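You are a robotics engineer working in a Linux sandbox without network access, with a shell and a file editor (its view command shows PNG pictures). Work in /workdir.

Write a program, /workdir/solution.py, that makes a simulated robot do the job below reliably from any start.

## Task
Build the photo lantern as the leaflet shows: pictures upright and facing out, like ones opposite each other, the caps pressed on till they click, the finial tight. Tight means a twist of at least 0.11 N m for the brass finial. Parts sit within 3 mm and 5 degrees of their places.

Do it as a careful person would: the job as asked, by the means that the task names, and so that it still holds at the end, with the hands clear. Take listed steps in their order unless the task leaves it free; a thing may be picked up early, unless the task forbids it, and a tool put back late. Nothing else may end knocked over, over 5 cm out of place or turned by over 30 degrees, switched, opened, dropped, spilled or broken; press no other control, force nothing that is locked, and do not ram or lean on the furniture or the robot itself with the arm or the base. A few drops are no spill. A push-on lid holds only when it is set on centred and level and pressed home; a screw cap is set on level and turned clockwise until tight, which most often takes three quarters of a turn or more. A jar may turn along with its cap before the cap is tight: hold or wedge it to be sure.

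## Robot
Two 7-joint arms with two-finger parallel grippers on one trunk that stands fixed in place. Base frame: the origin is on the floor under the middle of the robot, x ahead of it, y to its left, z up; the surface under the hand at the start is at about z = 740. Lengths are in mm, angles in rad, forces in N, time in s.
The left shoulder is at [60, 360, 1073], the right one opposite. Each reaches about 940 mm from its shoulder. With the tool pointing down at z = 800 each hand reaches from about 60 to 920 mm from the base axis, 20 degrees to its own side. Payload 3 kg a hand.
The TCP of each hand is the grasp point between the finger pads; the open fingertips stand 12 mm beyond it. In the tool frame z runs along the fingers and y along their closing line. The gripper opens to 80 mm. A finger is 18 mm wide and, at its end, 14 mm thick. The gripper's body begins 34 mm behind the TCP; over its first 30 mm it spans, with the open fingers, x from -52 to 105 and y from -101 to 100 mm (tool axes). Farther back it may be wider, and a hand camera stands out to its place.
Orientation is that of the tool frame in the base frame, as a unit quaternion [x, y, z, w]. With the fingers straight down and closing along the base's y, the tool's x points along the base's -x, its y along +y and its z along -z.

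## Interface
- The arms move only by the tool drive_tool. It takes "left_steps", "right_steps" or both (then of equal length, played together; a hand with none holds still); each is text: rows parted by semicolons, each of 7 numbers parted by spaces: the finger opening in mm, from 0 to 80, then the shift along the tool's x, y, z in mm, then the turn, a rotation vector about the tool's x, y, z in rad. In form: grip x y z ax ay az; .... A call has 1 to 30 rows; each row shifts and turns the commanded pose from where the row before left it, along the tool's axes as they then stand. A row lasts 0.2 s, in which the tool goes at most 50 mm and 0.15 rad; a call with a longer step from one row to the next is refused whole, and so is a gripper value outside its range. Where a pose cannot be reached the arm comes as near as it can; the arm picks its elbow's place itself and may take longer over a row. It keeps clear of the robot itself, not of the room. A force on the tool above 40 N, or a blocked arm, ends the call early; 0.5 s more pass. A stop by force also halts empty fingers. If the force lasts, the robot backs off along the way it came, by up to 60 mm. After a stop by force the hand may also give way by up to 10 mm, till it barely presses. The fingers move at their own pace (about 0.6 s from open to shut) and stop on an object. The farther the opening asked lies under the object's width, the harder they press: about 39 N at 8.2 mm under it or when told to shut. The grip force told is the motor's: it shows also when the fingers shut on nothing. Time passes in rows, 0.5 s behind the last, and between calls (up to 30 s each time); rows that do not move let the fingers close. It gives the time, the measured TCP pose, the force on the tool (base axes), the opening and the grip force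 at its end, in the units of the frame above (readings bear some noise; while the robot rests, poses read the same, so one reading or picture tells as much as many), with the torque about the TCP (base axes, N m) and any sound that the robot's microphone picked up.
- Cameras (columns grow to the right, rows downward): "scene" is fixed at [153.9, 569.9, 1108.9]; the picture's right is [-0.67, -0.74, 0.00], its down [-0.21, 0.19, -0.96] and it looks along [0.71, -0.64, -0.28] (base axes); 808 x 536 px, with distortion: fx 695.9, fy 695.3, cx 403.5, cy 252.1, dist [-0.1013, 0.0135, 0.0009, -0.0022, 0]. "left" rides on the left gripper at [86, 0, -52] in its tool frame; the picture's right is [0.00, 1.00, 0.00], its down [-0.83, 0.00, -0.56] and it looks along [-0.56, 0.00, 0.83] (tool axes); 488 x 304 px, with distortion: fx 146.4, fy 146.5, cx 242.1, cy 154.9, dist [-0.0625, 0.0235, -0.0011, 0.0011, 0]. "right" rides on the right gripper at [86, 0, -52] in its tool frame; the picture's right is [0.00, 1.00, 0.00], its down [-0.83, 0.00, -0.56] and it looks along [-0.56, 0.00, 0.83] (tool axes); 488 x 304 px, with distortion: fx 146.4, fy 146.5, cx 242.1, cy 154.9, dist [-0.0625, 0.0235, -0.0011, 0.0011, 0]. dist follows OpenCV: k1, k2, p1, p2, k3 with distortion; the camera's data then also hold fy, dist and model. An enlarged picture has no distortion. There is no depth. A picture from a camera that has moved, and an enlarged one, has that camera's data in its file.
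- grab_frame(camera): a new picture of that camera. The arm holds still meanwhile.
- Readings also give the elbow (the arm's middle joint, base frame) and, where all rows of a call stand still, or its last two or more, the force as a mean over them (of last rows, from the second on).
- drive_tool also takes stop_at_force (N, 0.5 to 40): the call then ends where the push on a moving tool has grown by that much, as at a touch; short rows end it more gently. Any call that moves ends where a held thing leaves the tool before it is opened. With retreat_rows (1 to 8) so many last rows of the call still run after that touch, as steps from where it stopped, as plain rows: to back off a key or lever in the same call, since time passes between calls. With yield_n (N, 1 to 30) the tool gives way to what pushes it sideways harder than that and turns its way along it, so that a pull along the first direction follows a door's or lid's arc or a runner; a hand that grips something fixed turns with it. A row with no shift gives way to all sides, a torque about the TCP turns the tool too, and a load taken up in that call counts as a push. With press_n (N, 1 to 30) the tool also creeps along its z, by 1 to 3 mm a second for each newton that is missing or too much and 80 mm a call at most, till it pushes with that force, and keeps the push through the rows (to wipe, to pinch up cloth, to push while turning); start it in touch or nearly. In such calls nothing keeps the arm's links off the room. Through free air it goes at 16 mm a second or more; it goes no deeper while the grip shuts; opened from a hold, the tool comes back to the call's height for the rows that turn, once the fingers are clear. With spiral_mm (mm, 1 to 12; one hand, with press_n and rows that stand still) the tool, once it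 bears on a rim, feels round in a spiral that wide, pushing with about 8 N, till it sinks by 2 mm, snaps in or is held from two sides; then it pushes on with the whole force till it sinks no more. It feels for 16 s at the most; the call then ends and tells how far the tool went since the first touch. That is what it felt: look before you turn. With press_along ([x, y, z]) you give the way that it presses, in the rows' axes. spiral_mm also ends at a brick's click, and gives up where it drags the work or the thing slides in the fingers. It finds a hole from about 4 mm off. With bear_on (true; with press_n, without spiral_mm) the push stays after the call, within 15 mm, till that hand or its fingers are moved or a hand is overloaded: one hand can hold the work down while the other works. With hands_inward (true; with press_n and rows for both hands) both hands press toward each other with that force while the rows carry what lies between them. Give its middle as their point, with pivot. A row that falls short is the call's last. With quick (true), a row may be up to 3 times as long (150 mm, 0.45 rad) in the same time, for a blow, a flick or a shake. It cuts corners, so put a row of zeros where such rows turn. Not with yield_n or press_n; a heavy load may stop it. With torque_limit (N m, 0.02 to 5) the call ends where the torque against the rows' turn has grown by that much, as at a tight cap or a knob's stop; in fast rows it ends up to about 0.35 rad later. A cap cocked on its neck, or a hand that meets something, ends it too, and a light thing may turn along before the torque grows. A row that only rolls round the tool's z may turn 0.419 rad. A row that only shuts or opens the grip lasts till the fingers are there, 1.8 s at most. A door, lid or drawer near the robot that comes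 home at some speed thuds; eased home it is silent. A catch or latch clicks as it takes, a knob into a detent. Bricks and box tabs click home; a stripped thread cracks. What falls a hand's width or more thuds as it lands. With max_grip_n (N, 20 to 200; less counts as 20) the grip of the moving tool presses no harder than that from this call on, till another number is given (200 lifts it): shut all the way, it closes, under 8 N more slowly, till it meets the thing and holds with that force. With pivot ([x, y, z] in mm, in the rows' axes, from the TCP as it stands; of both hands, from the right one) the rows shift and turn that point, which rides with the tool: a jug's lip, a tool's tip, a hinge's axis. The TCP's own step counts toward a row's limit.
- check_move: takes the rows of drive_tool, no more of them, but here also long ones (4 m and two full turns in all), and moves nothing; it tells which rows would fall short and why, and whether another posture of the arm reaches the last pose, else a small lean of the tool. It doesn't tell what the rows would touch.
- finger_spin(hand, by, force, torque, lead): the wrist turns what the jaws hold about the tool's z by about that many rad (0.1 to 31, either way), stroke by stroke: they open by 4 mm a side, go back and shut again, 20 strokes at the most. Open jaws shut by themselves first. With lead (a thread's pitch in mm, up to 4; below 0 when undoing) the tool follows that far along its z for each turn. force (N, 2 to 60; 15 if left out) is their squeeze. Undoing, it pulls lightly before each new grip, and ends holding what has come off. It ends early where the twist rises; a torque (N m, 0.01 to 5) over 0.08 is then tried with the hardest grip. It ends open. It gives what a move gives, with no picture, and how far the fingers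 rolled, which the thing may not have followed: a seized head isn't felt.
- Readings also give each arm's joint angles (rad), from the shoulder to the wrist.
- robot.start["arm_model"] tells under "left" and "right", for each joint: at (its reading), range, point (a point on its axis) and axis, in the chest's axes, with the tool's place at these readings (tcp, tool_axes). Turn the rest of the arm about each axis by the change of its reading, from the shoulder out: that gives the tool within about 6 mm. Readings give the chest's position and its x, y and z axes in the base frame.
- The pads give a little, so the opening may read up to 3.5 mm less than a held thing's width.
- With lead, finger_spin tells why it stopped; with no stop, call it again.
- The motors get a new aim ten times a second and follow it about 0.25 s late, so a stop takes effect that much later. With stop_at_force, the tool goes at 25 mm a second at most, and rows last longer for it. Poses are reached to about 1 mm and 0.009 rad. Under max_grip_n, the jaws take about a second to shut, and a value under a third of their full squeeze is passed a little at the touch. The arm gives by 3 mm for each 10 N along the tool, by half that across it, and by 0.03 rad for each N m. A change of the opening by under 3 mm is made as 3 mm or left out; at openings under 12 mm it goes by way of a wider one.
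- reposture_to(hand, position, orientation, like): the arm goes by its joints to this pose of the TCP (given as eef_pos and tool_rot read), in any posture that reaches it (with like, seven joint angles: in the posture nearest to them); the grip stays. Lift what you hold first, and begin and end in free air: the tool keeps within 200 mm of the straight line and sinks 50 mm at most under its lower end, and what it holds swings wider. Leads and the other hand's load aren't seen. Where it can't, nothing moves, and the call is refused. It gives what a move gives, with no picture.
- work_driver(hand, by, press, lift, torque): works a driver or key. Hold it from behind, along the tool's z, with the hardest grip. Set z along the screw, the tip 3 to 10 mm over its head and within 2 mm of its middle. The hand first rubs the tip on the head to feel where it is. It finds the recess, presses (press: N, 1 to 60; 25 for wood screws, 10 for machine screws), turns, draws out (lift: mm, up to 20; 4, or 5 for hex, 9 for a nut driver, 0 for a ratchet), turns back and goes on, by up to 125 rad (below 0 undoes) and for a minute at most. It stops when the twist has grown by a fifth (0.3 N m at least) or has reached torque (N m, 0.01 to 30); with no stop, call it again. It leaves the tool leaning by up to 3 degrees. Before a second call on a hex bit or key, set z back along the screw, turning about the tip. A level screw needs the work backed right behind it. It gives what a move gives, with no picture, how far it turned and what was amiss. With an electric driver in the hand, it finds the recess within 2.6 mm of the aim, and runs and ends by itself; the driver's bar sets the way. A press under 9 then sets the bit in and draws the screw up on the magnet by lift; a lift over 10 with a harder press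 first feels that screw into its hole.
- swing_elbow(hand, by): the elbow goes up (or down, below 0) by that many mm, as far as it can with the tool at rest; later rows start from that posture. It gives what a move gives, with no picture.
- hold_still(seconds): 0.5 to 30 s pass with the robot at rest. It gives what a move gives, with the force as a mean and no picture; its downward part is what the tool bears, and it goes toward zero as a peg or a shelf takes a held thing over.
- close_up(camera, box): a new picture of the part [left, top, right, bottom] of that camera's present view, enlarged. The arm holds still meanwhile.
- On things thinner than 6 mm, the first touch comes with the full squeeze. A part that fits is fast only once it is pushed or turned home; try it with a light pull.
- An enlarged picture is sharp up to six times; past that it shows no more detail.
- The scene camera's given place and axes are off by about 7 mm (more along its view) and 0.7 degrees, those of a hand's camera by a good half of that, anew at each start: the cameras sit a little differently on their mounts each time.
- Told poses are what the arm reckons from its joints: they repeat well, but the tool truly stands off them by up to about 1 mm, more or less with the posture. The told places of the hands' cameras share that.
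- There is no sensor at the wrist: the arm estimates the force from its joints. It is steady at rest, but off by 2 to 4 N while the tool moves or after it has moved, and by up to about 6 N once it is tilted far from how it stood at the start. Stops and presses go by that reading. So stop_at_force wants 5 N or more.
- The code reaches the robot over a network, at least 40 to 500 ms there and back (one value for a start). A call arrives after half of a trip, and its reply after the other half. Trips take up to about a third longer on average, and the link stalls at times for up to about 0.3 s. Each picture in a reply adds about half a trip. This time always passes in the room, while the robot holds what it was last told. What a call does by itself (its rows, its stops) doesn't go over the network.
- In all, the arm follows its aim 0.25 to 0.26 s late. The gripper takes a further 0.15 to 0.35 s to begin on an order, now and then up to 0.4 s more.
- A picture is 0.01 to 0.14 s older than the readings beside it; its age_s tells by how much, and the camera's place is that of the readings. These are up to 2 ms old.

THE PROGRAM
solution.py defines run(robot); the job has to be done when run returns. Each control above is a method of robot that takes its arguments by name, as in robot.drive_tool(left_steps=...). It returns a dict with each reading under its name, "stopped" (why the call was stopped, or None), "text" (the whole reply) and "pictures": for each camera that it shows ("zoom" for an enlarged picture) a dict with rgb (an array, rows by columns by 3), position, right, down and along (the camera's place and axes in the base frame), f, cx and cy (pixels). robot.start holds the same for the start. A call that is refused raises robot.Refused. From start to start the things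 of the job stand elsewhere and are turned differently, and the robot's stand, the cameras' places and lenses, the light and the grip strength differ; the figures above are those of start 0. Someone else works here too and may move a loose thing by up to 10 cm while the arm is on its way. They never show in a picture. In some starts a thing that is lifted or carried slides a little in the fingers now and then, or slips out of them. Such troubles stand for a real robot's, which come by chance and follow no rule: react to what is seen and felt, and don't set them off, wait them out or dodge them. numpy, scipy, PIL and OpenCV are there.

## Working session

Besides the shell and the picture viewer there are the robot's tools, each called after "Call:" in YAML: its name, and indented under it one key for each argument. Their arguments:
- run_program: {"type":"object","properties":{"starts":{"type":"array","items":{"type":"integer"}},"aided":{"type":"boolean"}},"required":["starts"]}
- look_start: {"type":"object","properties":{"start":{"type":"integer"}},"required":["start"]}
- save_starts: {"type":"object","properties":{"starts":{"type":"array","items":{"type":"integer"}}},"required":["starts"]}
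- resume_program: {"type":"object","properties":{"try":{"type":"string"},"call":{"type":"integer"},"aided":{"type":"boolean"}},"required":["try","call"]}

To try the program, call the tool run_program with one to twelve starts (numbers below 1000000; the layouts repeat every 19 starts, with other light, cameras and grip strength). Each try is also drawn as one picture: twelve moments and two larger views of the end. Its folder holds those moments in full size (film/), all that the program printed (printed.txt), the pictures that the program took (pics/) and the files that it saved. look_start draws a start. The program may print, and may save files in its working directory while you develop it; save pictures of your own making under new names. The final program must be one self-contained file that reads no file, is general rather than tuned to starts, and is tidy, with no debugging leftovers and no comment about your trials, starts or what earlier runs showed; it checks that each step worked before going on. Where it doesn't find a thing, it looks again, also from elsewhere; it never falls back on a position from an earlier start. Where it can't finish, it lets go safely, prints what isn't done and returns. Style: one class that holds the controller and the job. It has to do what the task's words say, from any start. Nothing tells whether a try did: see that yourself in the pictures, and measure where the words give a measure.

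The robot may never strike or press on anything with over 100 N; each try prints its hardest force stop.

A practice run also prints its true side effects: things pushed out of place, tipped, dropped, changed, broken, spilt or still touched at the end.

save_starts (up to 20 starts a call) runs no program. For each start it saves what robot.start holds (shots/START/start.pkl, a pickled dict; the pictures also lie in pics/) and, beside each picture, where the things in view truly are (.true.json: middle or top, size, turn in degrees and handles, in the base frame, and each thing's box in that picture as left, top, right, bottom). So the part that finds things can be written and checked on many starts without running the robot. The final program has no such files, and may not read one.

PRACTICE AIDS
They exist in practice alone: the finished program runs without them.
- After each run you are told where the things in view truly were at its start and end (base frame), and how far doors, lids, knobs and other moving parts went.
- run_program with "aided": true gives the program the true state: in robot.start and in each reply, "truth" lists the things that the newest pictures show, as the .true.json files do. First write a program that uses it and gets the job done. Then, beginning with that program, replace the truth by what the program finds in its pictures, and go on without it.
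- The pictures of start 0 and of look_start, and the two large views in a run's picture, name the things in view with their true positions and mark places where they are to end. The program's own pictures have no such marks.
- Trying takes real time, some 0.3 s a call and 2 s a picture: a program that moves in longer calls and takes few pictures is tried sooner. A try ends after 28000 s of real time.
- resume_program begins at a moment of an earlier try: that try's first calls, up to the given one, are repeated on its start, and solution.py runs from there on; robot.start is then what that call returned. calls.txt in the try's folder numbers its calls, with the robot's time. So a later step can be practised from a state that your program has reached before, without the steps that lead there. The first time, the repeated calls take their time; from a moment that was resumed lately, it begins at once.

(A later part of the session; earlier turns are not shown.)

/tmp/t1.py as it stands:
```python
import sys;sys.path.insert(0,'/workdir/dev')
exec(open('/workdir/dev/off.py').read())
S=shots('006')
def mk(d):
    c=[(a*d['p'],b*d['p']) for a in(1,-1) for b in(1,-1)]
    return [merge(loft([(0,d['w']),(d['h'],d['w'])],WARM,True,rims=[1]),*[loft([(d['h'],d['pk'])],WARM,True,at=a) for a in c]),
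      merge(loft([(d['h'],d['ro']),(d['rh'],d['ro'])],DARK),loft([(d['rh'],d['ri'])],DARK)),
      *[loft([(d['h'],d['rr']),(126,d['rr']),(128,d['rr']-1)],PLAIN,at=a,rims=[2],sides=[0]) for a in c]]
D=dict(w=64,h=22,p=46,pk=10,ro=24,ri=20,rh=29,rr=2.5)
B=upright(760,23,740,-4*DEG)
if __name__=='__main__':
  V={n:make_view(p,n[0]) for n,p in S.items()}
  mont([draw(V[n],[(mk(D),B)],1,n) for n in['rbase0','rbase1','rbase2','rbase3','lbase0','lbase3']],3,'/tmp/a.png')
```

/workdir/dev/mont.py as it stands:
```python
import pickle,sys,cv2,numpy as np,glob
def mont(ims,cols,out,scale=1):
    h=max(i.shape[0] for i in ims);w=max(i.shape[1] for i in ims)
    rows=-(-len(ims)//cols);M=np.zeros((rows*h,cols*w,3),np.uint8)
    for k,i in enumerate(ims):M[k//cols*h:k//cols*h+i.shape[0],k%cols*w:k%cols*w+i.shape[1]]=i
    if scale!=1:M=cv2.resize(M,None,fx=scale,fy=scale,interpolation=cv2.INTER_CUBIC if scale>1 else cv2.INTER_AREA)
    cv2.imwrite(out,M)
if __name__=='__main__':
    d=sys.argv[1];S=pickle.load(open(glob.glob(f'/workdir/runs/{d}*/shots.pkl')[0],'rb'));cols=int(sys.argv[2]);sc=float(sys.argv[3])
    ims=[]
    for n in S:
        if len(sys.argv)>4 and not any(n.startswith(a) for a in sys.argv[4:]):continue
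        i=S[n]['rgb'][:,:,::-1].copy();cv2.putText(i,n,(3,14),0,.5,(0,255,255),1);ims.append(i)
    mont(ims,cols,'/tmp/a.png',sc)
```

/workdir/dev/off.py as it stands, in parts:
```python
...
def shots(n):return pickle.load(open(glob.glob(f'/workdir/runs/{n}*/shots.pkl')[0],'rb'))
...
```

```bash
cd /workdir/dev; cat p1_geo.py; cat p2_shapes.py
```

```text
"""Builds the photo lantern of the leaflet with two arms and three cameras."""
import itertools
import math
from types import SimpleNamespace as Record

import cv2
import numpy as np
from scipy import ndimage
from scipy.spatial.transform import Rotation

UP = np.array([0.0, 0.0, 1.0])
DEG = math.pi / 180


# ---------------------------------------------------------------- poses

def pose(at=(0, 0, 0), turn=(0, 0, 0)):
    """4x4 pose from a place and a rotation vector."""
    T = np.eye(4)
    T[:3, :3] = cv2.Rodrigues(np.array(turn, float))[0]
    T[:3, 3] = at
    return T


def upright(x, y, z, yaw=0.0):
    return pose((x, y, z), (0, 0, yaw))


def inv(T):
    U = np.eye(4)
    U[:3, :3] = T[:3, :3].T
    U[:3, 3] = -T[:3, :3].T @ T[:3, 3]
    return U


def place(T, points):
    return np.asarray(points, float) @ T[:3, :3].T + T[:3, 3]


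def raised(T, height):
    return pose((0, 0, height)) @ T


def turn_of(T):
    return Rotation.from_matrix(T[:3, :3]).as_rotvec()


def yaw_of(T):
    return math.atan2(T[1, 0], T[0, 0])


def lean_of(T):
    return math.acos(min(1.0, max(-1.0, T[2, 2])))


def gap(A, B):
    """Distance and angle between two poses."""
    D = inv(A) @ B
    return float(np.linalg.norm(D[:3, 3])), float(np.linalg.norm(turn_of(D)))


def wrap(angle, period=2 * math.pi):
    return (angle + period / 2) % period - period / 2


def unit(v):
    v = np.asarray(v, float)
    return v / np.maximum(np.linalg.norm(v, axis=-1, keepdims=True), 1e-9)


def tool_pose(at, yaw=0.0, tilt=0.0):
    """Fingers down, the camera looking along the heading yaw; tilt swings the fingers ahead."""
    return upright(*at, yaw) @ pose(turn=(0, math.pi - tilt, 0))


# ---------------------------------------------------------------- solids and their edges

DARK, PALE, WARM, PLAIN = (-1, 0, 0), (1, 0, 0), (0, 1, 0), (0, 0, 0)


def loft(profile, tone, square=False, at=(0, 0), depth=None, solid=True, rims=None, sides=None):
    """A round or square body from its (z, half width) profile, with the edges a camera sees.

    rims and sides pick the profile's corners and stretches that show as edges (all by default).
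    """
    part = Record(planes=[], cones=[], lines=[], rings=[], walls=[], tone=np.array(tone, np.float32))
    x, y = at

    def corners(z, r):
        return [(x + a * r, y + b * (depth or r), z) for a, b in ((1, 1), (-1, 1), (-1, -1), (1, -1))]

    for i, (z, r) in enumerate(profile):
        if rims is None or i in rims:
            if square:
                c = corners(z, r)
                part.lines += zip(c, c[1:] + c[:1])
            else:
                part.rings.append((x, y, z, r))
    for i, ((z0, r0), (z1, r1)) in enumerate(zip(profile, profile[1:])):
        if z1 <= z0:
            continue
        if sides is None or i in sides:
            if square:
                part.lines += zip(corners(z0, r0), corners(z1, r1))
            else:
                part.walls.append((x, y, z0, r0, z1, r1))
        if solid:
            k = (r1 - r0) / (z1 - z0)
            r = r0 - k * z0
            ky, ry = (0, depth) if depth else (k, r)
            part.planes.append([(0, 0, -1, -z0), (0, 0, 1, z1), (1, 0, -k, r + x), (-1, 0, -k, r - x),
                                (0, 1, -ky, ry + y), (0, -1, -ky, ry - y)])
            part.cones.append((x, y, 1e3, 0) if square else (x, y, r, k))
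    return part


def block(x, y, z, tone=PLAIN, edges=False):
    """A box given by its three spans."""
    shown = None if edges else ()
    return loft([(h, (x[1] - x[0]) / 2) for h in z], tone, True, (sum(x) / 2, sum(y) / 2),
                (y[1] - y[0]) / 2, rims=shown, sides=shown)


def strokes(lines, tone):
    part = loft([], tone)
    part.lines = list(lines)
    return part


def merge(*parts):
    """One part, of the first one's tone."""
    whole = loft([], parts[0].tone)
    for key in ("planes", "cones", "lines", "rings", "walls"):
        setattr(whole, key, [item for part in parts for item in getattr(part, key)])
    return whole


def blocked(parts, eye, points, margin=0.0, reach=1.0):
    """Whether the rays from eye through points meet the parts before reach (1: at the point)."""
    planes = np.array([p for part in parts for p in part.planes], float).reshape(-1, 6, 4)
    cones = np.array([c for part in parts for c in part.cones], float).reshape(-1, 4)
    ray = points - eye
    room = planes[..., 3] - margin - planes[..., :3] @ eye
    rate = (ray @ planes[..., :3].reshape(-1, 3).T).reshape(len(ray), -1, 6)
    t = room / np.where(np.abs(rate) < 1e-9, 1e-9, rate)
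    enter = np.maximum(np.where(rate <= -1e-9, t, 0).max(axis=2), 0)
    leave = np.minimum(np.where(rate > -1e-9, t, reach).min(axis=2), reach)
    off = eye[:2] - cones[:, :2]
    radius = cones[:, 2] - margin + cones[:, 3] * eye[2]
    grow = ray[:, 2:] * cones[:, 3]
    a = (ray[:, :2] ** 2).sum(axis=1)[:, None] - grow ** 2
    b = ray[:, :2] @ off.T - grow * radius
    c = (off ** 2).sum(axis=1) - radius ** 2
    middle = np.clip(-b / np.where(np.abs(a) < 1e-9, 1e-9, a), enter, np.maximum(enter, leave))
    least = np.min([(a * s + 2 * b) * s + c for s in (enter, middle, leave)], axis=0)
    return ((enter < leave) & (least < 0)).any(axis=1)


def edge_points(part, eye, step):
    """Points and directions along a part's edges and along its round walls' outlines."""
    lines = list(part.lines)
    for x, y, z0, r0, z1, r1 in part.walls:
        away = math.hypot(eye[0] - x, eye[1] - y)
        ratio = (r0 + (r1 - r0) * (eye[2] - z0) / (z1 - z0)) / max(away, 1e-6)
        if abs(ratio) < 1:
            for sign in (1, -1):
                a = math.atan2(eye[1] - y, eye[0] - x) + sign * math.acos(ratio)
                lines.append([(x + r * math.cos(a), y + r * math.sin(a), z) for z, r in ((z0, r0), (z1, r1))])
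    points, ways = [np.zeros((0, 3))], [np.zeros((0, 3))]
    for a, b in np.array(lines, float).reshape(-1, 2, 3):
        n = max(1, int(np.linalg.norm(b - a) / step))
        points.append(a + np.outer((np.arange(n) + 0.5) / n, b - a))
        ways.append(np.tile(unit(b - a), (n, 1)))
    for x, y, z, r in part.rings:
        a = np.linspace(0, 2 * math.pi, max(12, int(2 * math.pi * r / step)), endpoint=False)
        points.append(np.c_[x + r * np.cos(a), y + r * np.sin(a), np.full(len(a), z)])
        ways.append(np.c_[-np.sin(a), np.cos(a), np.zeros(len(a))])
    return np.vstack(points), np.vstack(ways)


def outline(shape, eye, step):
    """A shape's edge points seen from eye, their directions, and the colour step expected across each."""
    found = []
    for part in shape:
        points, ways = edge_points(part, eye, step)
        sight = unit(points - eye)
        across = np.cross(sight, ways)
        keep = np.linalg.norm(across, axis=1) > 0.25
        keep &= ~blocked(shape, eye, points - 0.4 * sight, 0.12) if keep.any() else keep
        points, ways, across = points[keep], ways[keep], unit(across[keep])
        if not len(points):
            continue
        side = np.zeros(len(points))
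        keep = np.ones(len(points), bool)
        if part.planes:
            plus, minus, far_plus, far_minus = (blocked([part], eye, points + d * across, reach=9.0)
                                                for d in (0.15, -0.15, 1.2, -1.2))
            side = plus * 1.0 - minus
            keep = (side != 0) | (far_plus & far_minus)
        found.append((points[keep], ways[keep], side[keep, None] * part.tone))
    if not found:
        return np.zeros((0, 3)), np.zeros((0, 3)), np.zeros((0, 3))
    return tuple(np.vstack(column) for column in zip(*found))


# ---------------------------------------------------------------- the kit and the hands (mm)

ROD = 45.0
CORNERS = [(ROD, ROD), (ROD, -ROD), (-ROD, ROD), (-ROD, -ROD)]
DECK, POCKET_FLOOR, ROD_TOP = 24.0, 20.0, 128.0
POST_TOP = POCKET_FLOOR + 92
FRAME_TOP = POST_TOP + 8

SHAPES = {
    "base": [merge(loft([(2, 64), (DECK, 64)], WARM, True, rims=[1]),
                   *[loft([(DECK, 9.75)], WARM, True, at) for at in CORNERS]),
             merge(loft([(DECK, 23.9), (31.3, 23.9)], DARK), loft([(31.3, 19.75)], DARK)),
             *[loft([(DECK, 2.5), (ROD_TOP - 1.5, 2.5), (ROD_TOP, 1.5)], PLAIN, at=at, rims=[2], sides=[0])
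               for at in CORNERS]],
    "light": [loft([(0, 18.9), (21.8, 18.9), (22.5, 18.2)], PALE, rims=[0, 2], sides=[0]),
              loft([(22.5, 2), (28, 3.8), (39, 0.8)], PLAIN, rims=[], sides=[1])],
    "tube": [merge(loft([(0, 28), (70, 28)], PALE), loft([(70, 24.9)], PALE))],
    "post": [loft([(0, 8.2), (3, 9), (89, 9), (92, 8.2)], DARK, True, rims=[0, 3])],
    "pane": [block((-1.2, 1.2), (-39.4, 39.4), (0, 86), edges=True)],
    "frame": [merge(*[block(x, y, (0, 8), WARM) for wide, bar in [((-58, 58), (33, 58)), ((-58, 58), (-58, -33))]
                      for x, y in ((wide, bar), (bar, wide))],
                    loft([(0, 58), (8, 58)], WARM, True, solid=False), loft([(8, 33), (0, 33)], WARM, True),
                    *[loft([(8, 3.05)], WARM, at=at) for at in CORNERS])],
    "cap": [loft([(0, 7.4), (12, 7.4), (15, 3.95)], WARM)],
    "roof": [merge(loft([(0, 30.5), (2, 32), (7, 32), (7, 36.5), (10.2, 36.5), (30, 11)], DARK, True,
                        rims=[0, 3, 4], sides=[3, 4]),
                   loft([(30, 10.8), (44.8, 10.8)], DARK, rims=[1])),
             loft([(44.8, 2.9), (52, 2.9)], PLAIN, rims=[])],
    "finial": [loft([(0, 12), (10, 12), (10, 9), (13.2, 5), (20.2, 7.2), (26.2, 3.5)], WARM,
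                    rims=[0, 1, 5], sides=[0, 4])],
    "leaflet": [block((0, 2), (-210, 210), (0, 297), PALE, edges=True)],
}
SHAPES["dog"] = SHAPES["hills"] = SHAPES["pane"]
LEAFLET_LEAN = 0.45

CAMERA_MOUNT = pose((86, 0, -52))
CAMERA_MOUNT[:3, :3] = Rotation.from_matrix([[0, -0.8268, -0.5625], [1, 0, 0], [0, -0.5625, 0.8268]]).as_matrix()
FINGER_TIP = 11.5


def hand_boxes(opening):
    """The hand in the tool frame as boxes of x, y and z spans; the first four are the fingers."""
    w = opening / 2
    fingers = [((-x, x), sorted((s * (w + near), s * (w + far))), z) for s in (1, -1)
               for x, near, far, z in ((9, 0, 14.5, (-6, FINGER_TIP)), (10.5, 7, 26, (-34, -6)))]
    return np.array(fingers + [((-21, 21), (-102, 102), (-60, -34)), ((-31, 31), (-102, 102), (-105, -60)),
                               ((-53, -25), (-30, 30), (-97, -52)), ((25, 80), (-6, 6), (-105, -66)),
                               ((72, 108), (-15, 15), (-90, -46)), ((-48, 48), (-48, 48), (-260, -105))], float)


def hand_shape(opening, own_view):
    """What of a hand can hide things from its own camera, or from another one."""
    return [block(*box) for box in hand_boxes(opening)[:4 if own_view else None]]


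def finger_marks(opening):
    """The edges of the dark finger pads that a hand's camera sees."""
    parts = []
    for s in (1, -1):
        def line(a, b):
            return [(x, s * (opening / 2 + y), z) for x, y, z in (a, b)]
        parts.append(strokes([line((8.7, 9.65, -4.5), (8.7, 9.35, 8.8)),
                              line((7.7, 2.5, 10.8), (7.7, 6.5, 10.8)),
                              line((-8.7, 1.5, -5.5), (-8.7, 7, -5.5)),
                              line((7.7, 8.4, -5.5), (-7.7, 8.4, -5.5))], PLAIN))
    return parts


def skin(shape):
    """Points all over a shape's surface, for clearance checks."""
    points = [edge_points(part, np.array([0.0, 0.0, 1e4]), 4.0)[0] for part in shape]
    for part in shape:
        for planes, (x, y, r, k) in zip(np.array(part.planes, float), part.cones):
            z0, z1 = -planes[0, 3], planes[1, 3]
            step = 4.0 if z1 - z0 < 150 else 12.0
            for z in np.linspace(z0, z1, 2 + int((z1 - z0) / step)):
                if r < 1e3:
                    layer = loft([(z, r + k * z)], PLAIN, at=(x, y))
                else:
                    layer = loft([(z, planes[2, 3] - x - planes[2, 2] * z)], PLAIN, True, (x, y),
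                                 planes[4, 3] - y - planes[4, 2] * z)
                points.append(edge_points(layer, None, step + 2)[0])
    return np.vstack(points)


SKINS = {kind: skin(shape) for kind, shape in SHAPES.items()}


def box_distance(boxes, points):
    """Least distance from points to boxes; below zero inside one."""
    if not len(points):
        return math.inf
    outside = np.abs(points[:, None] - boxes.mean(axis=2)) - np.ptp(boxes, axis=2) / 2
    return float((np.linalg.norm(np.maximum(outside, 0), axis=2) + np.minimum(outside.max(axis=2), 0)).min())
```

```bash
cd /workdir/dev; cat p3_fit.py; cat p4_find.py; cat off.py; cat lib.py; cat kin.py
```

```text
# ---------------------------------------------------------------- fitting shapes to pictures

def make_view(picture, camera, mount_error=np.eye(4)):
    """An undistorted picture with its camera's pose and its light, warmth and green channels."""
    T = pose(picture["position"])
    T[:3, :3] = Rotation.from_matrix(np.array([picture[k] for k in ("right", "down", "along")]).T).as_matrix()
    rgb = picture["rgb"].astype(np.float32)
    mix = np.array([[1 / 3, 1 / 3, 1 / 3], [0.5, 0, -0.5], [-0.25, 0.5, -0.25]], np.float32)
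    return Record(camera=camera, told=T, T=T @ mount_error, f=picture["f"], rgb=rgb,
                  centre=np.array([picture["cx"], picture["cy"]]), size=np.array(rgb.shape[1::-1]),
                  channels=cv2.GaussianBlur(rgb @ mix.T, (0, 0), 0.8))


def project(view, points):
    """Pixels and depths of points in the base frame."""
    local = place(inv(view.T), points)
    depth = local[..., 2]
    return view.centre + view.f * local[..., :2] / np.maximum(depth, 1.0)[..., None], depth


def sample(image, pixels):
    pixels = pixels.astype(np.float32)
    return cv2.remap(image, pixels[..., 0], pixels[..., 1], cv2.INTER_LINEAR, borderMode=cv2.BORDER_REPLICATE)


def sighting(view, shape, T, moves, others=()):
    """A shape expected at T in a view. moves: (unknown's name, its frame, sign); others may hide it."""
    return Record(view=view, shape=shape, T=T, moves=list(moves), others=list(others))


def moved(s, values):
    T = s.T
    for name, frame, sign in s.moves:
        step = pose(values[name][:3], values[name][3:])
        T = frame @ (step if sign > 0 else inv(step)) @ inv(frame) @ T
    return T


def scan_edges(s, values, radius):
    """How strong an edge the picture shows at each pixel across the shape's expected edges."""
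    view, T = s.view, moved(s, values)
    eye = view.T[:3, 3]
    scale = view.f / max(np.linalg.norm(T[:3, 3] - eye), 60.0)
    local, ways, tone = outline(s.shape, place(inv(T), eye), max(0.7, 7 / scale))
    points = place(T, local)
    pixels, depth = project(view, points)
    keep = (depth > 20) & (pixels > 4).all(axis=1) & (pixels < view.size - 5).all(axis=1)
    for shape, U in s.others:
        if keep.any():
            back = inv(U)
            ends = points[keep] - 2.5 * unit(points[keep] - eye)
            keep[keep] = ~blocked(shape, place(back, eye), place(back, ends), -0.3)
    if keep.sum() < 3:
        return None
    local, points, pixels, depth, tone = local[keep], points[keep], pixels[keep], depth[keep], tone[keep]
    along = unit(project(view, points + 0.1 * ways[keep] @ T[:3, :3].T)[0] - pixels)
    normal = np.c_[-along[:, 1], along[:, 0]]
    reach = np.maximum(radius * view.f / depth, 2.0)
    half = int(min(reach.max(), 120)) + 3
    offsets = np.arange(-half, half + 1)
    line = pixels[:, None] + offsets[None, :, None] * normal[:, None]
    profile = np.mean([sample(view.channels, line + d * along[:, None]) for d in (-2.5, -1.2, 0, 1.2, 2.5)], axis=0)
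    slope = np.gradient(profile, axis=1)
    signed = np.maximum((slope * tone[:, None]).sum(axis=2), 0)
    strength = np.where(tone.any(axis=1)[:, None], signed, np.linalg.norm(slope, axis=2))
    return Record(sighting=s, local=local, pixels=pixels, normal=normal, reach=reach, offsets=offsets,
                  strength=strength, scale=view.f / depth, outer=tone.any(axis=1))


def edge_slopes(scan, values, columns):
    """The edges' present offsets in pixels, and how these change with each unknown."""
    s = scan.sighting
    points = place(moved(s, values), scan.local)
    pixels, depth = project(s.view, points)
    ray = (pixels - s.view.centre) / s.view.f
    push = np.c_[scan.normal, -(scan.normal * ray).sum(axis=1)] @ s.view.T[:3, :3].T * (s.view.f / depth)[:, None]
    J = np.zeros((len(points), 6 * len(columns)))
    for name, frame, sign in s.moves:
        k = 6 * columns.index(name)
        J[:, k:k + 3] += sign * push @ frame[:3, :3]
        J[:, k + 3:k + 6] += sign * np.cross(points - frame[:3, 3], push) @ frame[:3, :3]
    return ((pixels - scan.pixels) * scan.normal).sum(axis=1), J


def pick_edges(scan):
    """For each edge point the offset of the likeliest edge in the picture, and how clear that is."""
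    g, rows = scan.strength, np.arange(len(scan.strength))
    peak = (g >= np.roll(g, 1, axis=1)) & (g > np.roll(g, -1, axis=1))
    nearness = scan.offsets / scan.reach[:, None]
    merit = np.where(peak & (np.abs(nearness) <= 1), g / (g + 12) * np.exp(-0.7 * nearness ** 2), 0)
    merit[:, [0, -1]] = 0
    k = np.clip(merit.argmax(axis=1), 1, g.shape[1] - 2)
    before, best, after = g[rows, k - 1], g[rows, k], g[rows, k + 1]
    offset = scan.offsets[k] + np.clip(0.5 * (after - before) / np.maximum(2 * best - before - after, 1e-6), -1, 1)
    return offset, np.where(merit.max(axis=1) > 0, best ** 2 / (best ** 2 + 3.0 ** 2), 0)


def vote(sightings, values, name, spans, radius):
    """Set one unknown to the point of a grid (spans: axis -> (half width, step)) with most edge support."""
    columns = list(values)
    axes = [np.arange(-int(w / d), int(w / d) + 1) * d for w, d in spans.values()]
    grid = np.array(list(itertools.product(*axes)), np.float32)
    support = np.zeros(len(grid))
    for s in sightings:
        scan = scan_edges(s, values, radius)
        if scan is None:
            continue
        J = edge_slopes(scan, values, columns)[1][:, [6 * columns.index(name) + axis for axis in spans]]
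        blur = 0.4 * np.abs(J * [d for _, d in spans.values()]).max(axis=1).mean()
        clear = ndimage.maximum_filter1d(scan.strength / (scan.strength + 8), 1 + 2 * int(blur), axis=1)
        clear = ndimage.gaussian_filter1d(clear, max(blur, 0.7), axis=1)
        some = np.arange(0, len(J), 1 + len(J) // 400)
        k = np.clip(np.rint(grid @ J[some].T).astype(int) - scan.offsets[0], 0, len(scan.offsets) - 1)
        support += clear[some, k].sum(axis=1) * len(J) / len(some)
    values[name][list(spans)] += grid[support.argmax()]


def refine(sightings, values, spreads, radii):
    """Robust least squares of the unknowns (six numbers each, with these prior spreads) on the edges.

    Leaves in each sighting how many edge points it has and what share of them the picture bears out.
    """
    columns = [name for name in values if any(name == move[0] for s in sightings for move in s.moves)]
    spread = np.maximum(np.concatenate([spreads[name] for name in columns]), 1e-7)
    x = np.concatenate([values[name] for name in columns])
    H = np.eye(len(x))
    for radius in radii:
        scans = [scan for scan in (scan_edges(s, values, radius) for s in sightings) if scan is not None]
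        picks = [pick_edges(scan) for scan in scans]
        for s in sightings:
            s.count, s.share = 0, 0.0
        for tolerance in (0.5, 0.3, 0.2):
            H, g = np.eye(len(x)), -x / spread
            for scan, (offset, clarity) in zip(scans, picks):
                now, J = edge_slopes(scan, values, columns)
                miss = offset - now
                weight = clarity / (1 + (miss / np.maximum(tolerance * scan.reach, 0.6)) ** 2) / 2.0 ** 2
                J = J * spread
                H += J.T @ (J * weight[:, None])
                g += J.T @ (miss * weight)
                good = (np.abs(miss) < np.maximum(0.4 * scan.scale, 1.0)) & (clarity > 0.3)
                counted = scan.outer if scan.outer.sum() >= 10 else np.ones(len(good), bool)
                scan.sighting.count, scan.sighting.share = int(counted.sum()), float(good[counted].mean())
            x = x + np.linalg.solve(H, g) * spread
            values.update({name: x[6 * i:6 * i + 6].copy() for i, name in enumerate(columns)})
    doubt = np.sqrt(np.diag(np.linalg.inv(H))) * spread
    return {name: doubt[6 * i:6 * i + 6] for i, name in enumerate(columns)}


def support_of(sightings):
    total = sum(s.count for s in sightings)
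    return sum(s.count * s.share for s in sightings) / total if total >= 12 else 0.0


# ---------------------------------------------------------------- finding things by their colours

WORK_X, WORK_Y, CELL = (530.0, 1060.0), (-470.0, 470.0), 2.0
COLOURS = ("wood", "brass", "dark", "pale", "green", "sky", "pink")


def circle(r, z, n=8):
    return [(r * math.cos(a), r * math.sin(a), z) for a in np.arange(n) * 2 * math.pi / n]


def square(r, z, along=(-0.8, 0.0, 0.8)):
    return [p for a in along for p in ((r, a * r, z), (-r, a * r, z), (a * r, r, z), (a * r, -r, z))]


def sheet(ys, zs, lean=0.0):
    return [(z * math.sin(lean), y, z * math.cos(lean)) for y in ys for z in zs]


# For each kind: the height of its foot over the table, the turns to try, and where colours are (+) or are not (-).
LOOKS = {
    "base": (0, np.arange(-45, 45, 6), [("wood", 1, square(58, 24) + square(32, 24, [0])), ("dark", 0.5, circle(22, 28)),
                                       ("wood", -0.7, square(72, 24))]),
    "frame": (8, np.arange(-45, 45, 6), [("wood", 1, square(53, 8) + square(38, 8)), ("wood", -0.6, square(66, 8)),
                                        ("wood", -0.8, square(20, 8))]),
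    "roof": (0, np.arange(-45, 45, 6), [("dark", 1, square(31, 12) + square(18, 24)), ("dark", -0.9, square(44, 8))]),
    "post": (12, [0], [("dark", 1, [p for z in (8, 28, 48, 68, 88) for p in circle(4, z, 4)]),
                       ("dark", -0.5, [p for z in (16, 48, 80) for p in circle(20, z)]),
                       ("dark", -0.4, [(0, 0, 120), (0, 0, -20)])]),
    "cap": (0, [0], [("brass", 1, circle(3.5, 8)), ("brass", -0.8, circle(15, 8)), ("wood", -0.8, circle(18, 8))]),
    "finial": (0, [0], [("brass", 1, circle(9.5, 4) + circle(3, 20, 4)), ("wood", -0.8, circle(26, 8))]),
    "light": (0, [0], [("pale", 1, circle(15, 22) + circle(9, 22)), ("pale", -0.9, circle(30, 16))]),
    "tube": (0, [0], [("pale", 1, circle(26.5, 70, 16)), ("pale", -0.6, circle(35, 70, 16)), ("wood", -1, circle(18, 40)),
                      ("pale", -0.3, circle(19, 70))]),
    "hills": (8, np.arange(-42, 43, 7), [("sky", 0.5, sheet((-35, 0, 20, 35), (72, 82))),
                                        ("green", 0.5, sheet((-35, -12, 12, 35), (20, 32))),
                                        ("sky", -0.4, sheet((-45, 45), (64, 80)) + sheet((-20, 20), [94])),
                                        ("green", -0.4, sheet((-45, 45), (20, 32)) + sheet((-20, 20), [8]))]),
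    "dog": (8, np.arange(-42, 43, 7), [("pink", 0.7, sheet([-36], (64, 72, 82)) + sheet((-24, -12, 0, 36), [84])),
                                      ("dark", 0.3, sheet((-32, 34), (24, 40))), ("pale", 0.2, sheet((-8, 4), (20, 32))),
                                      ("pink", -0.5, sheet((-45, 45), (64, 80)) + sheet((-20, 20), [94]))]),
    "leaflet": (0, np.arange(-20, 21, 4), [("pale", 1, sheet(range(-200, 201, 25), (5, 12, 40), LEAFLET_LEAN)),
                                          ("pale", -1, sheet(range(-200, 201, 25), [-10], 1.5)),
                                          ("pale", -0.3, sheet((-225, 225), (12, 40), LEAFLET_LEAN))]),
}


def colour_plan(views, table):
    """Views from one place, laid on the table's plane and told apart by colour against the table's own."""
    origin, size = np.array([WORK_X[0] - 80, WORK_Y[0] - 180]), (650, 400)
    y, x = np.meshgrid(np.arange(size[0]) * CELL + origin[1], np.arange(size[1]) * CELL + origin[0])
    ground = np.stack([x, y, np.full_like(x, table)], axis=-1)
    total, weight = np.zeros(x.shape + (3,)), np.zeros(x.shape)
    for view in views:
        pixels, depth = project(view, ground)
        inside = (depth > 20) & (pixels > 1).all(axis=2) & (pixels < view.size - 2).all(axis=2)
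        total += (inside * view.f ** 2)[..., None] * sample(cv2.blur(view.rgb, (2, 2), anchor=(0, 0)), pixels + 0.5 - 1)
        weight += inside * view.f ** 2
    seen = weight > 0
    rgb = total / np.maximum(weight, 1)[..., None]
    top = seen & (x > 570) & (x < 920) & (np.abs(y) < 400)
    rgb = rgb / np.maximum(np.median(rgb[top if top.sum() > 500 else seen], axis=0), 1)
    r, g, b = np.moveaxis(rgb, 2, 0)
    light, whole = rgb.mean(axis=2), rgb.sum(axis=2) + 0.3
    warmth, greenness = (r - b) / whole, (g - (r + b) / 2) / whole

    def above(value, low, high):
        return np.clip((value - low) / (high - low), 0, 1)

    maps = dict(wood=above(warmth, 0.10, 0.18) * above(greenness, -0.06, -0.03) * above((r - g) / whole, 0.0, 0.03),
                brass=above((g - b) / whole, 0.11, 0.18) * above((r - g) / whole, 0.0, 0.03),
                dark=above(-light, -0.72, -0.55) * above(-np.abs(warmth), -0.2, -0.12),
                pale=above(light, 1.15, 1.4) * above(-np.abs(warmth), -0.16, -0.1),
                green=above(greenness, 0.05, 0.1) * above((g - r) / whole, 0.0, 0.04),
                sky=above(-warmth, 0.03, 0.08) * above(light, 0.7, 0.9),
                pink=above((r - g) / whole, 0.04, 0.08) * above(-(g - b) / whole, -0.06, -0.03))
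    return Record(views=views, eye=views[0].T[:3, 3], table=table, origin=origin, levels={},
                  maps={name: (maps[name] * seen).astype(np.float32) for name in COLOURS})


def propose(plan, kind, count):
    """The likeliest places of a kind of thing in a colour plan, as (score, pose)."""
    foot, turns, probes = LOOKS[kind]
    pad = 120
    nx, ny = (int((span[1] - span[0]) / CELL) for span in (WORK_X, WORK_Y))
    corner = np.array([WORK_X[0], WORK_Y[0]])

    def level(colour, z):
        if (colour, z) not in plan.levels:
            k = (plan.eye[2] - plan.table) / max(plan.eye[2] - plan.table - z, 20.0)
            shift = (plan.eye[:2] + k * (corner - pad * CELL - plan.eye[:2]) - plan.origin) / CELL
            plan.levels[colour, z] = cv2.warpAffine(plan.maps[colour], np.array([[k, 0, shift[1]], [0, k, shift[0]]]),
                                                    (ny + 2 * pad, nx + 2 * pad),
                                                    flags=cv2.INTER_LINEAR | cv2.WARP_INVERSE_MAP)
        return plan.levels[colour, z]

    best, best_turn = np.full((nx, ny), -9.0, np.float32), np.zeros((nx, ny))
    for turn in np.array(turns) * DEG:
        score = np.zeros((nx, ny), np.float32)
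        for colour, weight, points in probes:
            for x, y, z in place(upright(0, 0, foot, turn), points):
                i, j = pad + round(x / CELL), pad + round(y / CELL)
                score += weight / len(points) * level(colour, 2 * round(z / 2))[i:i + nx, j:j + ny]
        best_turn[score > best] = turn
        best = np.maximum(best, score)
    plan.levels.clear()
    best = cv2.GaussianBlur(best, (0, 0), 0.8)
    found = []
    for _ in range(count):
        i, j = np.unravel_index(best.argmax(), best.shape)
        if best[i, j] < 0.2:
            break
        found.append((float(best[i, j]), upright(*(corner + CELL * np.array([i, j])), plan.table + foot, best_turn[i, j])))
        cv2.circle(best, (int(j), int(i)), int(max(np.abs(SKINS[kind][:, :2]).max() * 0.8, 14) / CELL), -9.0, -1)
    return found


import pickle,glob,sys
for f in('p1_geo','p2_shapes','p3_fit'):exec(open(f'/workdir/dev/{f}.py').read())
from mont import mont
np.set_printoptions(precision=2,suppress=True,linewidth=160)
def shots(n):return pickle.load(open(glob.glob(f'/workdir/runs/{n}*/shots.pkl')[0],'rb'))
def draw(view,items,scale=2,name=''):
    im=cv2.resize(view.rgb[:,:,::-1].astype(np.uint8),None,fx=scale,fy=scale,interpolation=cv2.INTER_CUBIC)
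    for shape,T in items:
        eye=view.T[:3,3];sc=view.f/np.linalg.norm(T[:3,3]-eye)
        P,W,tone=outline(shape,place(inv(T),eye),max(.4,5/sc))
        if len(P)==0:continue
        px,d=project(view,place(T,P))
        for p,t,dd in zip(px,tone,d):
            if dd>10 and abs(p).max()<5000:cv2.circle(im,tuple(np.rint(((p+.5)*scale-.5)*8).astype(int)),7,(0,255,0) if t.any() else (255,0,255),-1,cv2.LINE_AA,3)
    cv2.putText(im,name,(3,14),0,.5,(0,255,255),1)
    return im
def fitdims(make,dims,obs,radii=(2,1,.6,.5),free=None):
    """obs: list of (view,T); fits shape dims and nothing else"""
    dims=dict(dims);keys=free or list(dims)
    for rad in radii:
        Js=[];ms=[];ws=[]
        for view,T,*oth in obs:
            s=sighting(view,make(dims),T,[],oth[0] if oth else ());sc=scan_edges(s,{},rad)
            if sc is None:continue
            off,cl=pick_edges(sc);eye=place(inv(T),view.T[:3,3]);J=[]
            from scipy.spatial import cKDTree
            for k in keys:
                P,W=map(np.vstack,zip(*[edge_points(p,eye,.1) for p in make({**dims,k:dims[k]+.05})]))
                i=cKDTree(P).query(sc.local)[1];d=P[i]-sc.local;d-=(d*W[i]).sum(1)[:,None]*W[i]
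                J.append(((project(view,place(T,sc.local+d))[0]-sc.pixels)*sc.normal).sum(1)/.05)
            Js.append(np.array(J).T);ms.append(off);ws.append(np.c_[cl,sc.reach])
        J=np.vstack(Js);m=np.concatenate(ms);w=np.vstack(ws);x=np.zeros(len(keys))
        for t in(.5,.3,.2):
            W=w[:,0]/(1+((m-J@x)/np.maximum(t*w[:,1],.6))**2)
            x=np.linalg.solve(J.T@(J*W[:,None])+np.eye(len(keys))*3,J.T@(m*W))
        for k,v in zip(keys,x):dims[k]+=v
    return {k:round(float(v),2) for k,v in dims.items()}
import numpy as np, pickle, math
from scipy.spatial.transform import Rotation as Ro
from kin import Kin, ori
class Dev:
    def __init__(s,robot):
        s.r=robot;s.st=dict(robot.start);s.grip={h:min(80,s.st[h+'_width']) for h in('left','right')};s.shots={}
        s.f=open('log.txt','w')
    def log(s,*a):print(*a,file=s.f,flush=True)
    def pose(s,h):return np.array(s.st[h+'_eef_pos'],float),Ro.from_quat(s.st[h+'_tool_rot']).as_matrix()
    def call(s,name,**k):
        r=getattr(s.r,name)(**k);s.st.update(r);return r
    def go(s,h,p,R=None,grip=None,v=45,w=0.14,**k):
        if grip is not None:s.grip[h]=grip
        p0,R0=s.pose(h);R=R0 if R is None else R;p=np.array(p,float)
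        rv=Ro.from_matrix(R0.T@R).as_rotvec()
        n=max(1,math.ceil(np.linalg.norm(p-p0)/v),math.ceil(np.linalg.norm(rv)/w))
        rows=[]
        for i in range(n):
            Ri=R0@Ro.from_rotvec(rv*i/n).as_matrix()
            rows.append(' '.join(f'{x:.5f}' for x in [s.grip[h],*(Ri.T@(p-p0)/n),*(rv/n)]))
        for i in range(0,n,30):
            r=s.call('drive_tool',**{h+'_steps':';'.join(rows[i:i+30])},**k)
            if r['stopped']:break
        p1,R1=s.pose(h)
        s.log(h,'go',np.round(p,1),'err',np.round(p1-p,1),round(Ro.from_matrix(R1.T@R).magnitude(),4),'F',r[h+'_wrist_force'],'w',r[h+'_width'],r[h+'_grip_force'],'q',r[h+'_joint angles'],r['stopped'],r['t'])
        return r
    def keep(s,name,pic):
        s.shots[name]=dict(pic,state={k:v for k,v in s.st.items() if k not in('pictures','text')})
        pickle.dump(s.shots,open('shots.pkl','wb'));return pic
    def frame(s,h,name):return s.keep(name,s.r.grab_frame(camera=h)['pictures'][h])
    def zoom(s,h,box,name):return s.keep(name,s.r.close_up(camera=h,box=[int(b) for b in box])['pictures']['zoom'])
    def aim(s,h,X,name,z=5):
        p,R=s.pose(h);c=p+R@[86,0,-52];Rc=R@np.array([[0,1,0],[-.8268,0,-.5625],[-.5625,0,.8268]]).T
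        v=Rc.T@(np.array(X)-c);x,y=v[:2]/v[2];r2=x*x+y*y;k=1-.0625*r2+.0235*r2*r2
        u,vv=242.1+146.4*x*k,154.9+146.5*y*k;w,hh=244/z,152/z
        u=np.clip(u,w,488-w);vv=np.clip(vv,hh,304-hh)
        return s.zoom(h,[u-w,vv-hh,u+w,vv+hh],name)
import numpy as np, pickle
from scipy.spatial.transform import Rotation as Ro
class Kin:
    def __init__(s,m,chest=(0,0,1073)):
        s.q0=np.array(m['at']);s.rng=np.array(m['range']);s.P=np.array(m['point'])+chest
        s.A=np.array(m['axis']);s.A/=np.linalg.norm(s.A,axis=1)[:,None]
        s.t=np.array(m['tcp'])+chest;s.R=Ro.from_matrix(np.array(m['tool_axes']).T).as_matrix()
    def fk(s,q):
        R=np.eye(3);t=np.zeros(3);ax=[];pt=[]
        for i in range(7):
            a=R@s.A[i];p=R@s.P[i]+t;ax.append(a);pt.append(p)
            Q=Ro.from_rotvec(a*(q[i]-s.q0[i])).as_matrix()
            R=Q@R;t=Q@(t-p)+p
        return R@s.t+t,R@s.R,np.array(ax),np.array(pt)
    def ik(s,p,R,q):
        q=np.array(q,float)
        for it in range(150):
            t,Rr,ax,pt=s.fk(q)
            e=np.r_[p-t,300*Ro.from_matrix(R@Rr.T).as_rotvec()]
            if np.linalg.norm(e)<0.2:break
            J=np.vstack([np.cross(ax,t-pt).T,300*ax.T])
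            dq=J.T@np.linalg.solve(J@J.T+100*np.eye(6),e)
            dq*=min(1,0.25/abs(dq).max())
            q=np.clip(q+dq,s.rng[:,0],s.rng[:,1])
        return q,np.linalg.norm(e)
def ori(yaw,tilt):
    # yaw deg about z from default; tilt>0: fingers point away from the camera side
    return Ro.from_euler('z',yaw,degrees=True).as_matrix()@np.diag([-1.,1,-1])@Ro.from_euler('y',-tilt,degrees=True).as_matrix()
if __name__=='__main__':
    d=pickle.load(open('/workdir/shots/0/start.pkl','rb'))
    k=Kin(d['arm_model']['right'])
    print(ori(0,20)[:,2])
    for name,p in [('post far',(906,-63,835)),('post',(868,-92,835)),('post',(857,-4,835)),('post up',(906,-63,900)),('rod',(817,-43,950)),('rod',(817,-43,840)),('base',(766,2,770)),('base',(766,45,940)),('rodL',(811,53,950)),('rodLn',(715,50,950))]:
        out=[]
        for tilt in range(0,61,5):
            q,e=k.ik(np.array(p,float),ori(0,tilt),k.q0)
            out.append(f'{q[3]:.2f}' if e<1 else f'-{e:.0f}-')
        print(name,p,' '.join(out))
```

View /workdir/start0/pics/000_scene.png

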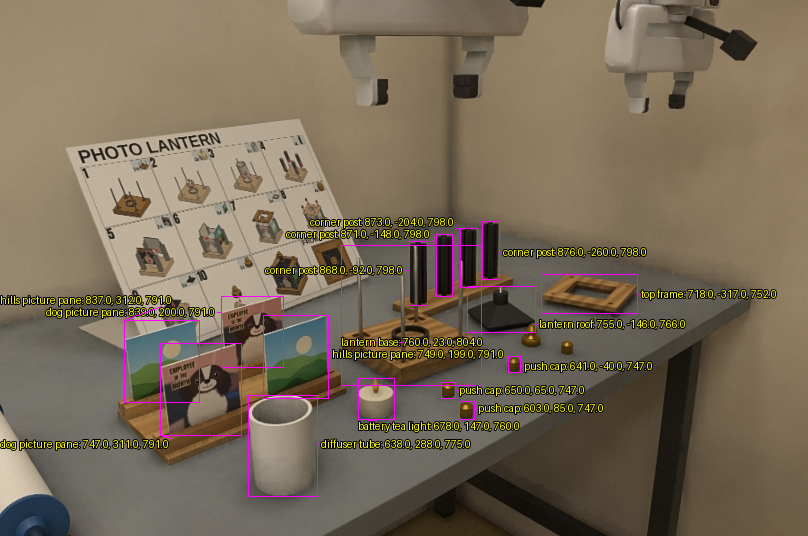

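```bash
cd /workdir; cat solution.py; cat dev/mont.py; ls /tmp/*.py; cat /tmp/t4.py; cat /tmp/t7.py; nproc; free -g; python3 -c "
import pickle
d=pickle.load(open('runs/007_start1/shots.pkl','rb'))
print(d.keys())
for t in d['truth']: print(t)
"
```

```text
import sys; sys.path.insert(0,'/workdir/dev')
from lib import *
import json,glob
def run(robot):
    d=Dev(robot)
    d.keep=lambda name,pic:d.shots.__setitem__(name,dict(pic,state={k:v for k,v in d.st.items() if k not in('pictures','text')}))
    b=[t for t in robot.start['truth'] if t['name']=='lantern base'][0];B=np.array(b['centre'])-[0,0,44];d.shots['truth']=robot.start['truth']
    d.go('right',[640,-190,1010],ori(0,5));d.go('left',[640,190,1010],ori(0,5));d.call('hold_still',seconds=.5)
    for h,s in(('right',-1),('left',1)):
        for i,(x,y) in enumerate([(x,y) for x in(640,850) for y in(-230,0,230)]):d.aim(h,[x,s*170+y,770],f'{h[0]}survey{i}',2 if x<700 else 2.6)
        p,R=d.pose(h)
        for g in(80,40):
            d.go(h,p,R,grip=g);d.call('hold_still',seconds=.5);p1,R1=d.pose(h)
            for k in(1,-1):d.aim(h,p1+R1@[0,k*(g/2+5),0],f'{h[0]}fing{g}_{k}',4)
        d.grip[h]=80
    for h,s in(('right',-1),('left',1)):
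        if h=='right':d.go('left',[480,330,1250],ori(0,0))
        else:d.go('right',[480,-330,1150],ori(0,0))
        for t,(p,y,tl) in enumerate([([-40,s*30,170],0,0),([-30,s*70,175],-s*85,5),([-100,0,150],0,30),([-70,-s*20,170],s*50,10)]):
            d.go(h,B+p,ori(y,tl));d.call('hold_still',seconds=.5)
            d.aim(h,B+[0,0,30],f'{h[0]}base{t}',1.8);d.aim(h,B,f'{h[0]}base{t}_z',3)
        d.go(h,[640,s*190,1010],ori(0,5))
    d.go('left',[480,330,1250],ori(0,0));d.frame('scene','scene_w')
    pickle.dump(d.shots,open('shots.pkl','wb'))
import pickle,sys,cv2,numpy as np,glob
def mont(ims,cols,out,scale=1):
    h=max(i.shape[0] for i in ims);w=max(i.shape[1] for i in ims)
    rows=-(-len(ims)//cols);M=np.zeros((rows*h,cols*w,3),np.uint8)
    for k,i in enumerate(ims):M[k//cols*h:k//cols*h+i.shape[0],k%cols*w:k%cols*w+i.shape[1]]=i
    if scale!=1:M=cv2.resize(M,None,fx=scale,fy=scale,interpolation=cv2.INTER_CUBIC if scale>1 else cv2.INTER_AREA)
    cv2.imwrite(out,M)
if __name__=='__main__':
    d=sys.argv[1];S=pickle.load(open(glob.glob(f'/workdir/runs/{d}*/shots.pkl')[0],'rb'));cols=int(sys.argv[2]);sc=float(sys.argv[3])
    ims=[]
    for n in S:
        if len(sys.argv)>4 and not any(n.startswith(a) for a in sys.argv[4:]):continue
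        i=S[n]['rgb'][:,:,::-1].copy();cv2.putText(i,n,(3,14),0,.5,(0,255,255),1);ims.append(i)
    mont(ims,cols,'/tmp/a.png',sc)
/tmp/survey.py
/tmp/t1.py
/tmp/t2.py
/tmp/t3.py
/tmp/t4.py
/tmp/t5.py
/tmp/t6.py
/tmp/t7.py
/tmp/t8.py
/tmp/t9.py
exec(open('/tmp/t1.py').read().split("if __name__")[0])
def mk(d):
    c=[(a*d['p'],b*d['p']) for a in(1,-1) for b in(1,-1)]
    return [merge(loft([(2,d['w']),(d['h'],d['w'])],WARM,True,rims=[1]),*[loft([(d['h'],d['pk'])],WARM,True,at=a) for a in c]),
      merge(loft([(d['h'],d['ro']),(d['rh'],d['ro'])],DARK),loft([(d['rh'],d['ri'])],DARK)),
      *[loft([(d['h'],d['rr']),(d['top']-1.5,d['rr']),(d['top'],d['rr']-1)],PLAIN,at=a,rims=[2],sides=[0]) for a in c]]
D={'w': 64, 'h': 24, 'p': 45, 'pk': 9.7, 'ro': 24, 'ri': 19.7, 'rh': 31.1, 'rr': 2.5,'top':128};B=upright(760,23,740,-4.4*DEG)
V={n:make_view(p,n[0]) for n,p in S.items() if 'base' in n or n in('scene0','scene1','scene2','scene3')}
N=pose((86,0,-52));N[:3,:3]=Rotation.from_matrix(np.array([[0,1,0],[-.8268,0,-.5625],[-.5625,0,.8268]]).T).as_matrix()
if len(sys.argv)>1:
    for n,v in V.items():
        if n[0]!='s':
            T=v.told@inv(N);T[:3,3]=S[n]['state'][{'r':'right','l':'left'}[n[0]]+'_eef_pos'];v.T=v.told=T@N
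groups={}
for n in V:groups.setdefault('scene' if n[0]=='s' else n[:6],[]).append(n)
val={'b':np.zeros(6),'r':np.array([-1,-5.5,1.5,.005,0,-.007]),'l':np.zeros(6),'s':np.array([8.23,-10.08,-19.08,0,-.01767,.00981])}
sp={'b':np.array([1,1,1,1e-5,1e-5,.02]),'r':np.array([4,4,6,.01,.01,.01]),'l':np.array([4,4,6,.01,.01,.01]),'s':np.array([10,10,20,.02,.02,.02])}
G={}
for g,ns in groups.items():
    v0=V[ns[0]];val[g]=np.zeros(6);sp[g]=np.array([.3,.3,.3,.0007,.0007,.0007]) if g!='scene' else np.zeros(6)
    G[g]=[sighting(V[n],mk(D),B,[('b',B,1),(g,pose((v0.T@inv(N))[:3,3]),-1),(n[0],v0.T,-1)]) for n in ns]
for c,w in(('l',10),('r',10),('s',24)):
    val[c][:]=0
    L=[G[g][0] for g in G if g[0]==c]
    vote(L,val,c,{0:(w,1),1:(w,1),2:(w*1.5,3)},w*1.6);print(val[c])
    refine(L,val,{**sp,'b':np.zeros(6)},[3,2,1.5,1]);print(val[c])
A=[s for g in G for s in G[g]]
refine(A,val,sp,[2,1.5,1])
for it in range(4):
    D=fitdims(mk,D,[(s.view,moved(s,val)) for s in A],[.8],[k for k in D if k not in('w','top')])
    for s in A:s.shape=mk(D)
    refine(A,val,sp,[.8])
print(D)
for g in val:print(g,val[g]*[1,1,1,1e3,1e3,1e3],round(support_of(G[g]),2) if g in G else '')
if len(sys.argv)==1:pickle.dump(val,open('/tmp/val.pkl','wb'))
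exec(open('/tmp/t6.py').read().split("if __name__")[0])
# triangulate corner points from the two fingers at two openings, per hand, by edge fits
def mk(d,g,s):
    y=lambda v:s*(g/2+v)
    L=[((d['a'],y(d['t']),d['z0']+1),(d['a'],y(d['t']),d['z1']-2)),
       ((d['a']-1,y(2.5),d['z1']),(d['a']-1,y(6.5),d['z1'])),
       ((-d['b'],y(1),d['z0']),(-d['b'],y(5.5),d['z0'])),
       ((d['a']-1,y(d['t3']),d['z0']),(-d['b']+1,y(d['t3']),d['z0'])),
       ((d['a'],y(d['t2']),d['z0']+1),(d['a'],y(d['t2']),d['z1']-2)),
       ((d['a'],y(9),d['z0']),(d['a'],y(12),d['z0']))]
    return [strokes(L[:5],PLAIN)]
D=dict(a=8.8,b=8.8,t=7.6,t2=12.6,t3=6.4,z0=-6.3,z1=10)
for h in 'rl':
    obs=[(view(f'{h}fing{g}_{s}'),s) for g in(80,40) for s in(1,-1)]
    d=dict(D)
    for rad in(1.5,1,.6,.4,.4):
        Js=[];ms=[];ws=[];keys=list(d)
        for v,s in obs:
            sc=scan_edges(sighting(v,mk(d,v.g,s),v.tool,[]),{},rad);off,cl=pick_edges(sc);J=[]
            from scipy.spatial import cKDTree
            for k in keys:
                P,W=edge_points(mk({**d,k:d[k]+.05},v.g,s)[0],None,.1)
                i=cKDTree(P).query(sc.local)[1];e=P[i]-sc.local;e-=(e*W[i]).sum(1)[:,None]*W[i]
                J.append(((project(v,place(v.tool,sc.local+e))[0]-sc.pixels)*sc.normal).sum(1)/.05)
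            Js.append(np.array(J).T);ms.append(off);ws.append(np.c_[cl,sc.reach])
        J=np.vstack(Js);m=np.concatenate(ms);w=np.vstack(ws);x=np.zeros(len(keys))
        for t in(.5,.3,.2):
            W=w[:,0]/(1+((m-J@x)/np.maximum(t*w[:,1],.6))**2);x=np.linalg.solve(J.T@(J*W[:,None])+np.eye(len(keys))*1,J.T@(m*W))
        for k,q in zip(keys,x):d[k]+=q
    print(h,{k:round(float(q),2) for k,q in d.items()},np.median(abs(m-J@x)),[v.g for v,s in obs])
    if h=='r':ims=[]
    ims+=[draw(v,[(mk(d,v.g,s),v.tool)],1) for v,s in obs]
mont(ims,4,'/tmp/a.png',.8)
2
               total        used        free      shared  buff/cache   available
Mem:               3           0           3           0           0           3
Swap:              0           0           0
dict_keys(['truth', 'rsurvey0', 'rsurvey1', 'rsurvey2', 'rsurvey3', 'rsurvey4', 'rsurvey5', 'rfing80_1', 'rfing80_-1', 'rfing40_1', 'rfing40_-1', 'lsurvey0', 'lsurvey1', 'lsurvey2', 'lsurvey3', 'lsurvey4', 'lsurvey5', 'lfing80_1', 'lfing80_-1', 'lfing40_1', 'lfing40_-1', 'rbase0', 'rbase0_z', 'rbase1', 'rbase1_z', 'rbase2', 'rbase2_z', 'rbase3', 'rbase3_z', 'lbase0', 'lbase0_z', 'lbase1', 'lbase1_z', 'lbase2', 'lbase2_z', 'lbase3', 'lbase3_z', 'scene_w'])
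{'name': 'lantern base', 'centre': [719.0, 31.0, 804.0], 'size': [128.0, 128.0, 128.0], 'yaw': -91.0, 'tilt': 0, 'foot_top_z': [740.0, 868.0]}
{'name': 'battery tea light', 'centre': [605.0, 171.0, 760.0], 'size': [38.0, 38.0, 39.0], 'yaw': -166.0, 'tilt': 0, 'foot_top_z': [740.0, 779.0]}
{'name': 'diffuser tube', 'centre': [651.0, 264.0, 775.0], 'size': [56.0, 56.0, 70.0], 'yaw': -147.0, 'tilt': 0, 'foot_top_z': [740.0, 810.0]}
{'name': 'top frame', 'centre': [745.0, -329.0, 752.0], 'size': [116.0, 116.0, 8.0], 'yaw': -99.0, 'tilt': 0, 'foot_top_z': [748.0, 756.0]}
{'name': 'lantern roof', 'centre': [724.0, -103.0, 766.0], 'size': [73.0, 73.0, 53.0], 'yaw': -96.0, 'tilt': 0, 'foot_top_z': [740.0, 793.0]}
{'name': 'corner post', 'centre': [857.0, -4.0, 798.0], 'size': [18.0, 18.0, 92.0], 'yaw': -80.0, 'tilt': 0, 'foot_top_z': [752.0, 844.0]}
{'name': 'dog picture pane', 'centre': [751.0, 344.0, 791.0], 'size': [79.0, 2.0, 86.0], 'yaw': -88.0, 'tilt': 2, 'foot_top_z': [748.0, 834.0]}
{'name': 'corner post', 'centre': [866.0, -60.0, 798.0], 'size': [18.0, 18.0, 92.0], 'yaw': -80.0, 'tilt': 0, 'foot_top_z': [752.0, 844.0]}
{'name': 'hills picture pane', 'centre': [755.0, 232.0, 791.0], 'size': [79.0, 2.0, 86.0], 'yaw': -88.0, 'tilt': 2, 'foot_top_z': [748.0, 834.0]}
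{'name': 'corner post', 'centre': [875.0, -115.0, 798.0], 'size': [18.0, 18.0, 92.0], 'yaw': -80.0, 'tilt': 0, 'foot_top_z': [752.0, 844.0]}
{'name': 'dog picture pane', 'centre': [845.0, 236.0, 791.0], 'size': [79.0, 2.0, 86.0], 'yaw': -88.0, 'tilt': 2, 'foot_top_z': [748.0, 834.0]}
{'name': 'corner post', 'centre': [884.0, -170.0, 798.0], 'size': [18.0, 18.0, 92.0], 'yaw': -80.0, 'tilt': 0, 'foot_top_z': [752.0, 844.0]}
{'name': 'hills picture pane', 'centre': [841.0, 347.0, 791.0], 'size': [79.0, 2.0, 86.0], 'yaw': -88.0, 'tilt': 2, 'foot_top_z': [748.0, 834.0]}
{'name': 'push cap', 'centre': [597.0, 77.0, 747.0], 'size': [15.0, 15.0, 15.0], 'yaw': -161.0, 'tilt': 0, 'foot_top_z': [740.0, 755.0]}
{'name': 'push cap', 'centre': [597.0, 117.0, 747.0], 'size': [15.0, 15.0, 15.0], 'yaw': 177.0, 'tilt': 0, 'foot_top_z': [740.0, 755.0]}
{'name': 'push cap', 'centre': [596.0, -10.0, 747.0], 'size': [15.0, 15.0, 15.0], 'yaw': -177.0, 'tilt': 0, 'foot_top_z': [740.0, 755.0]}
```

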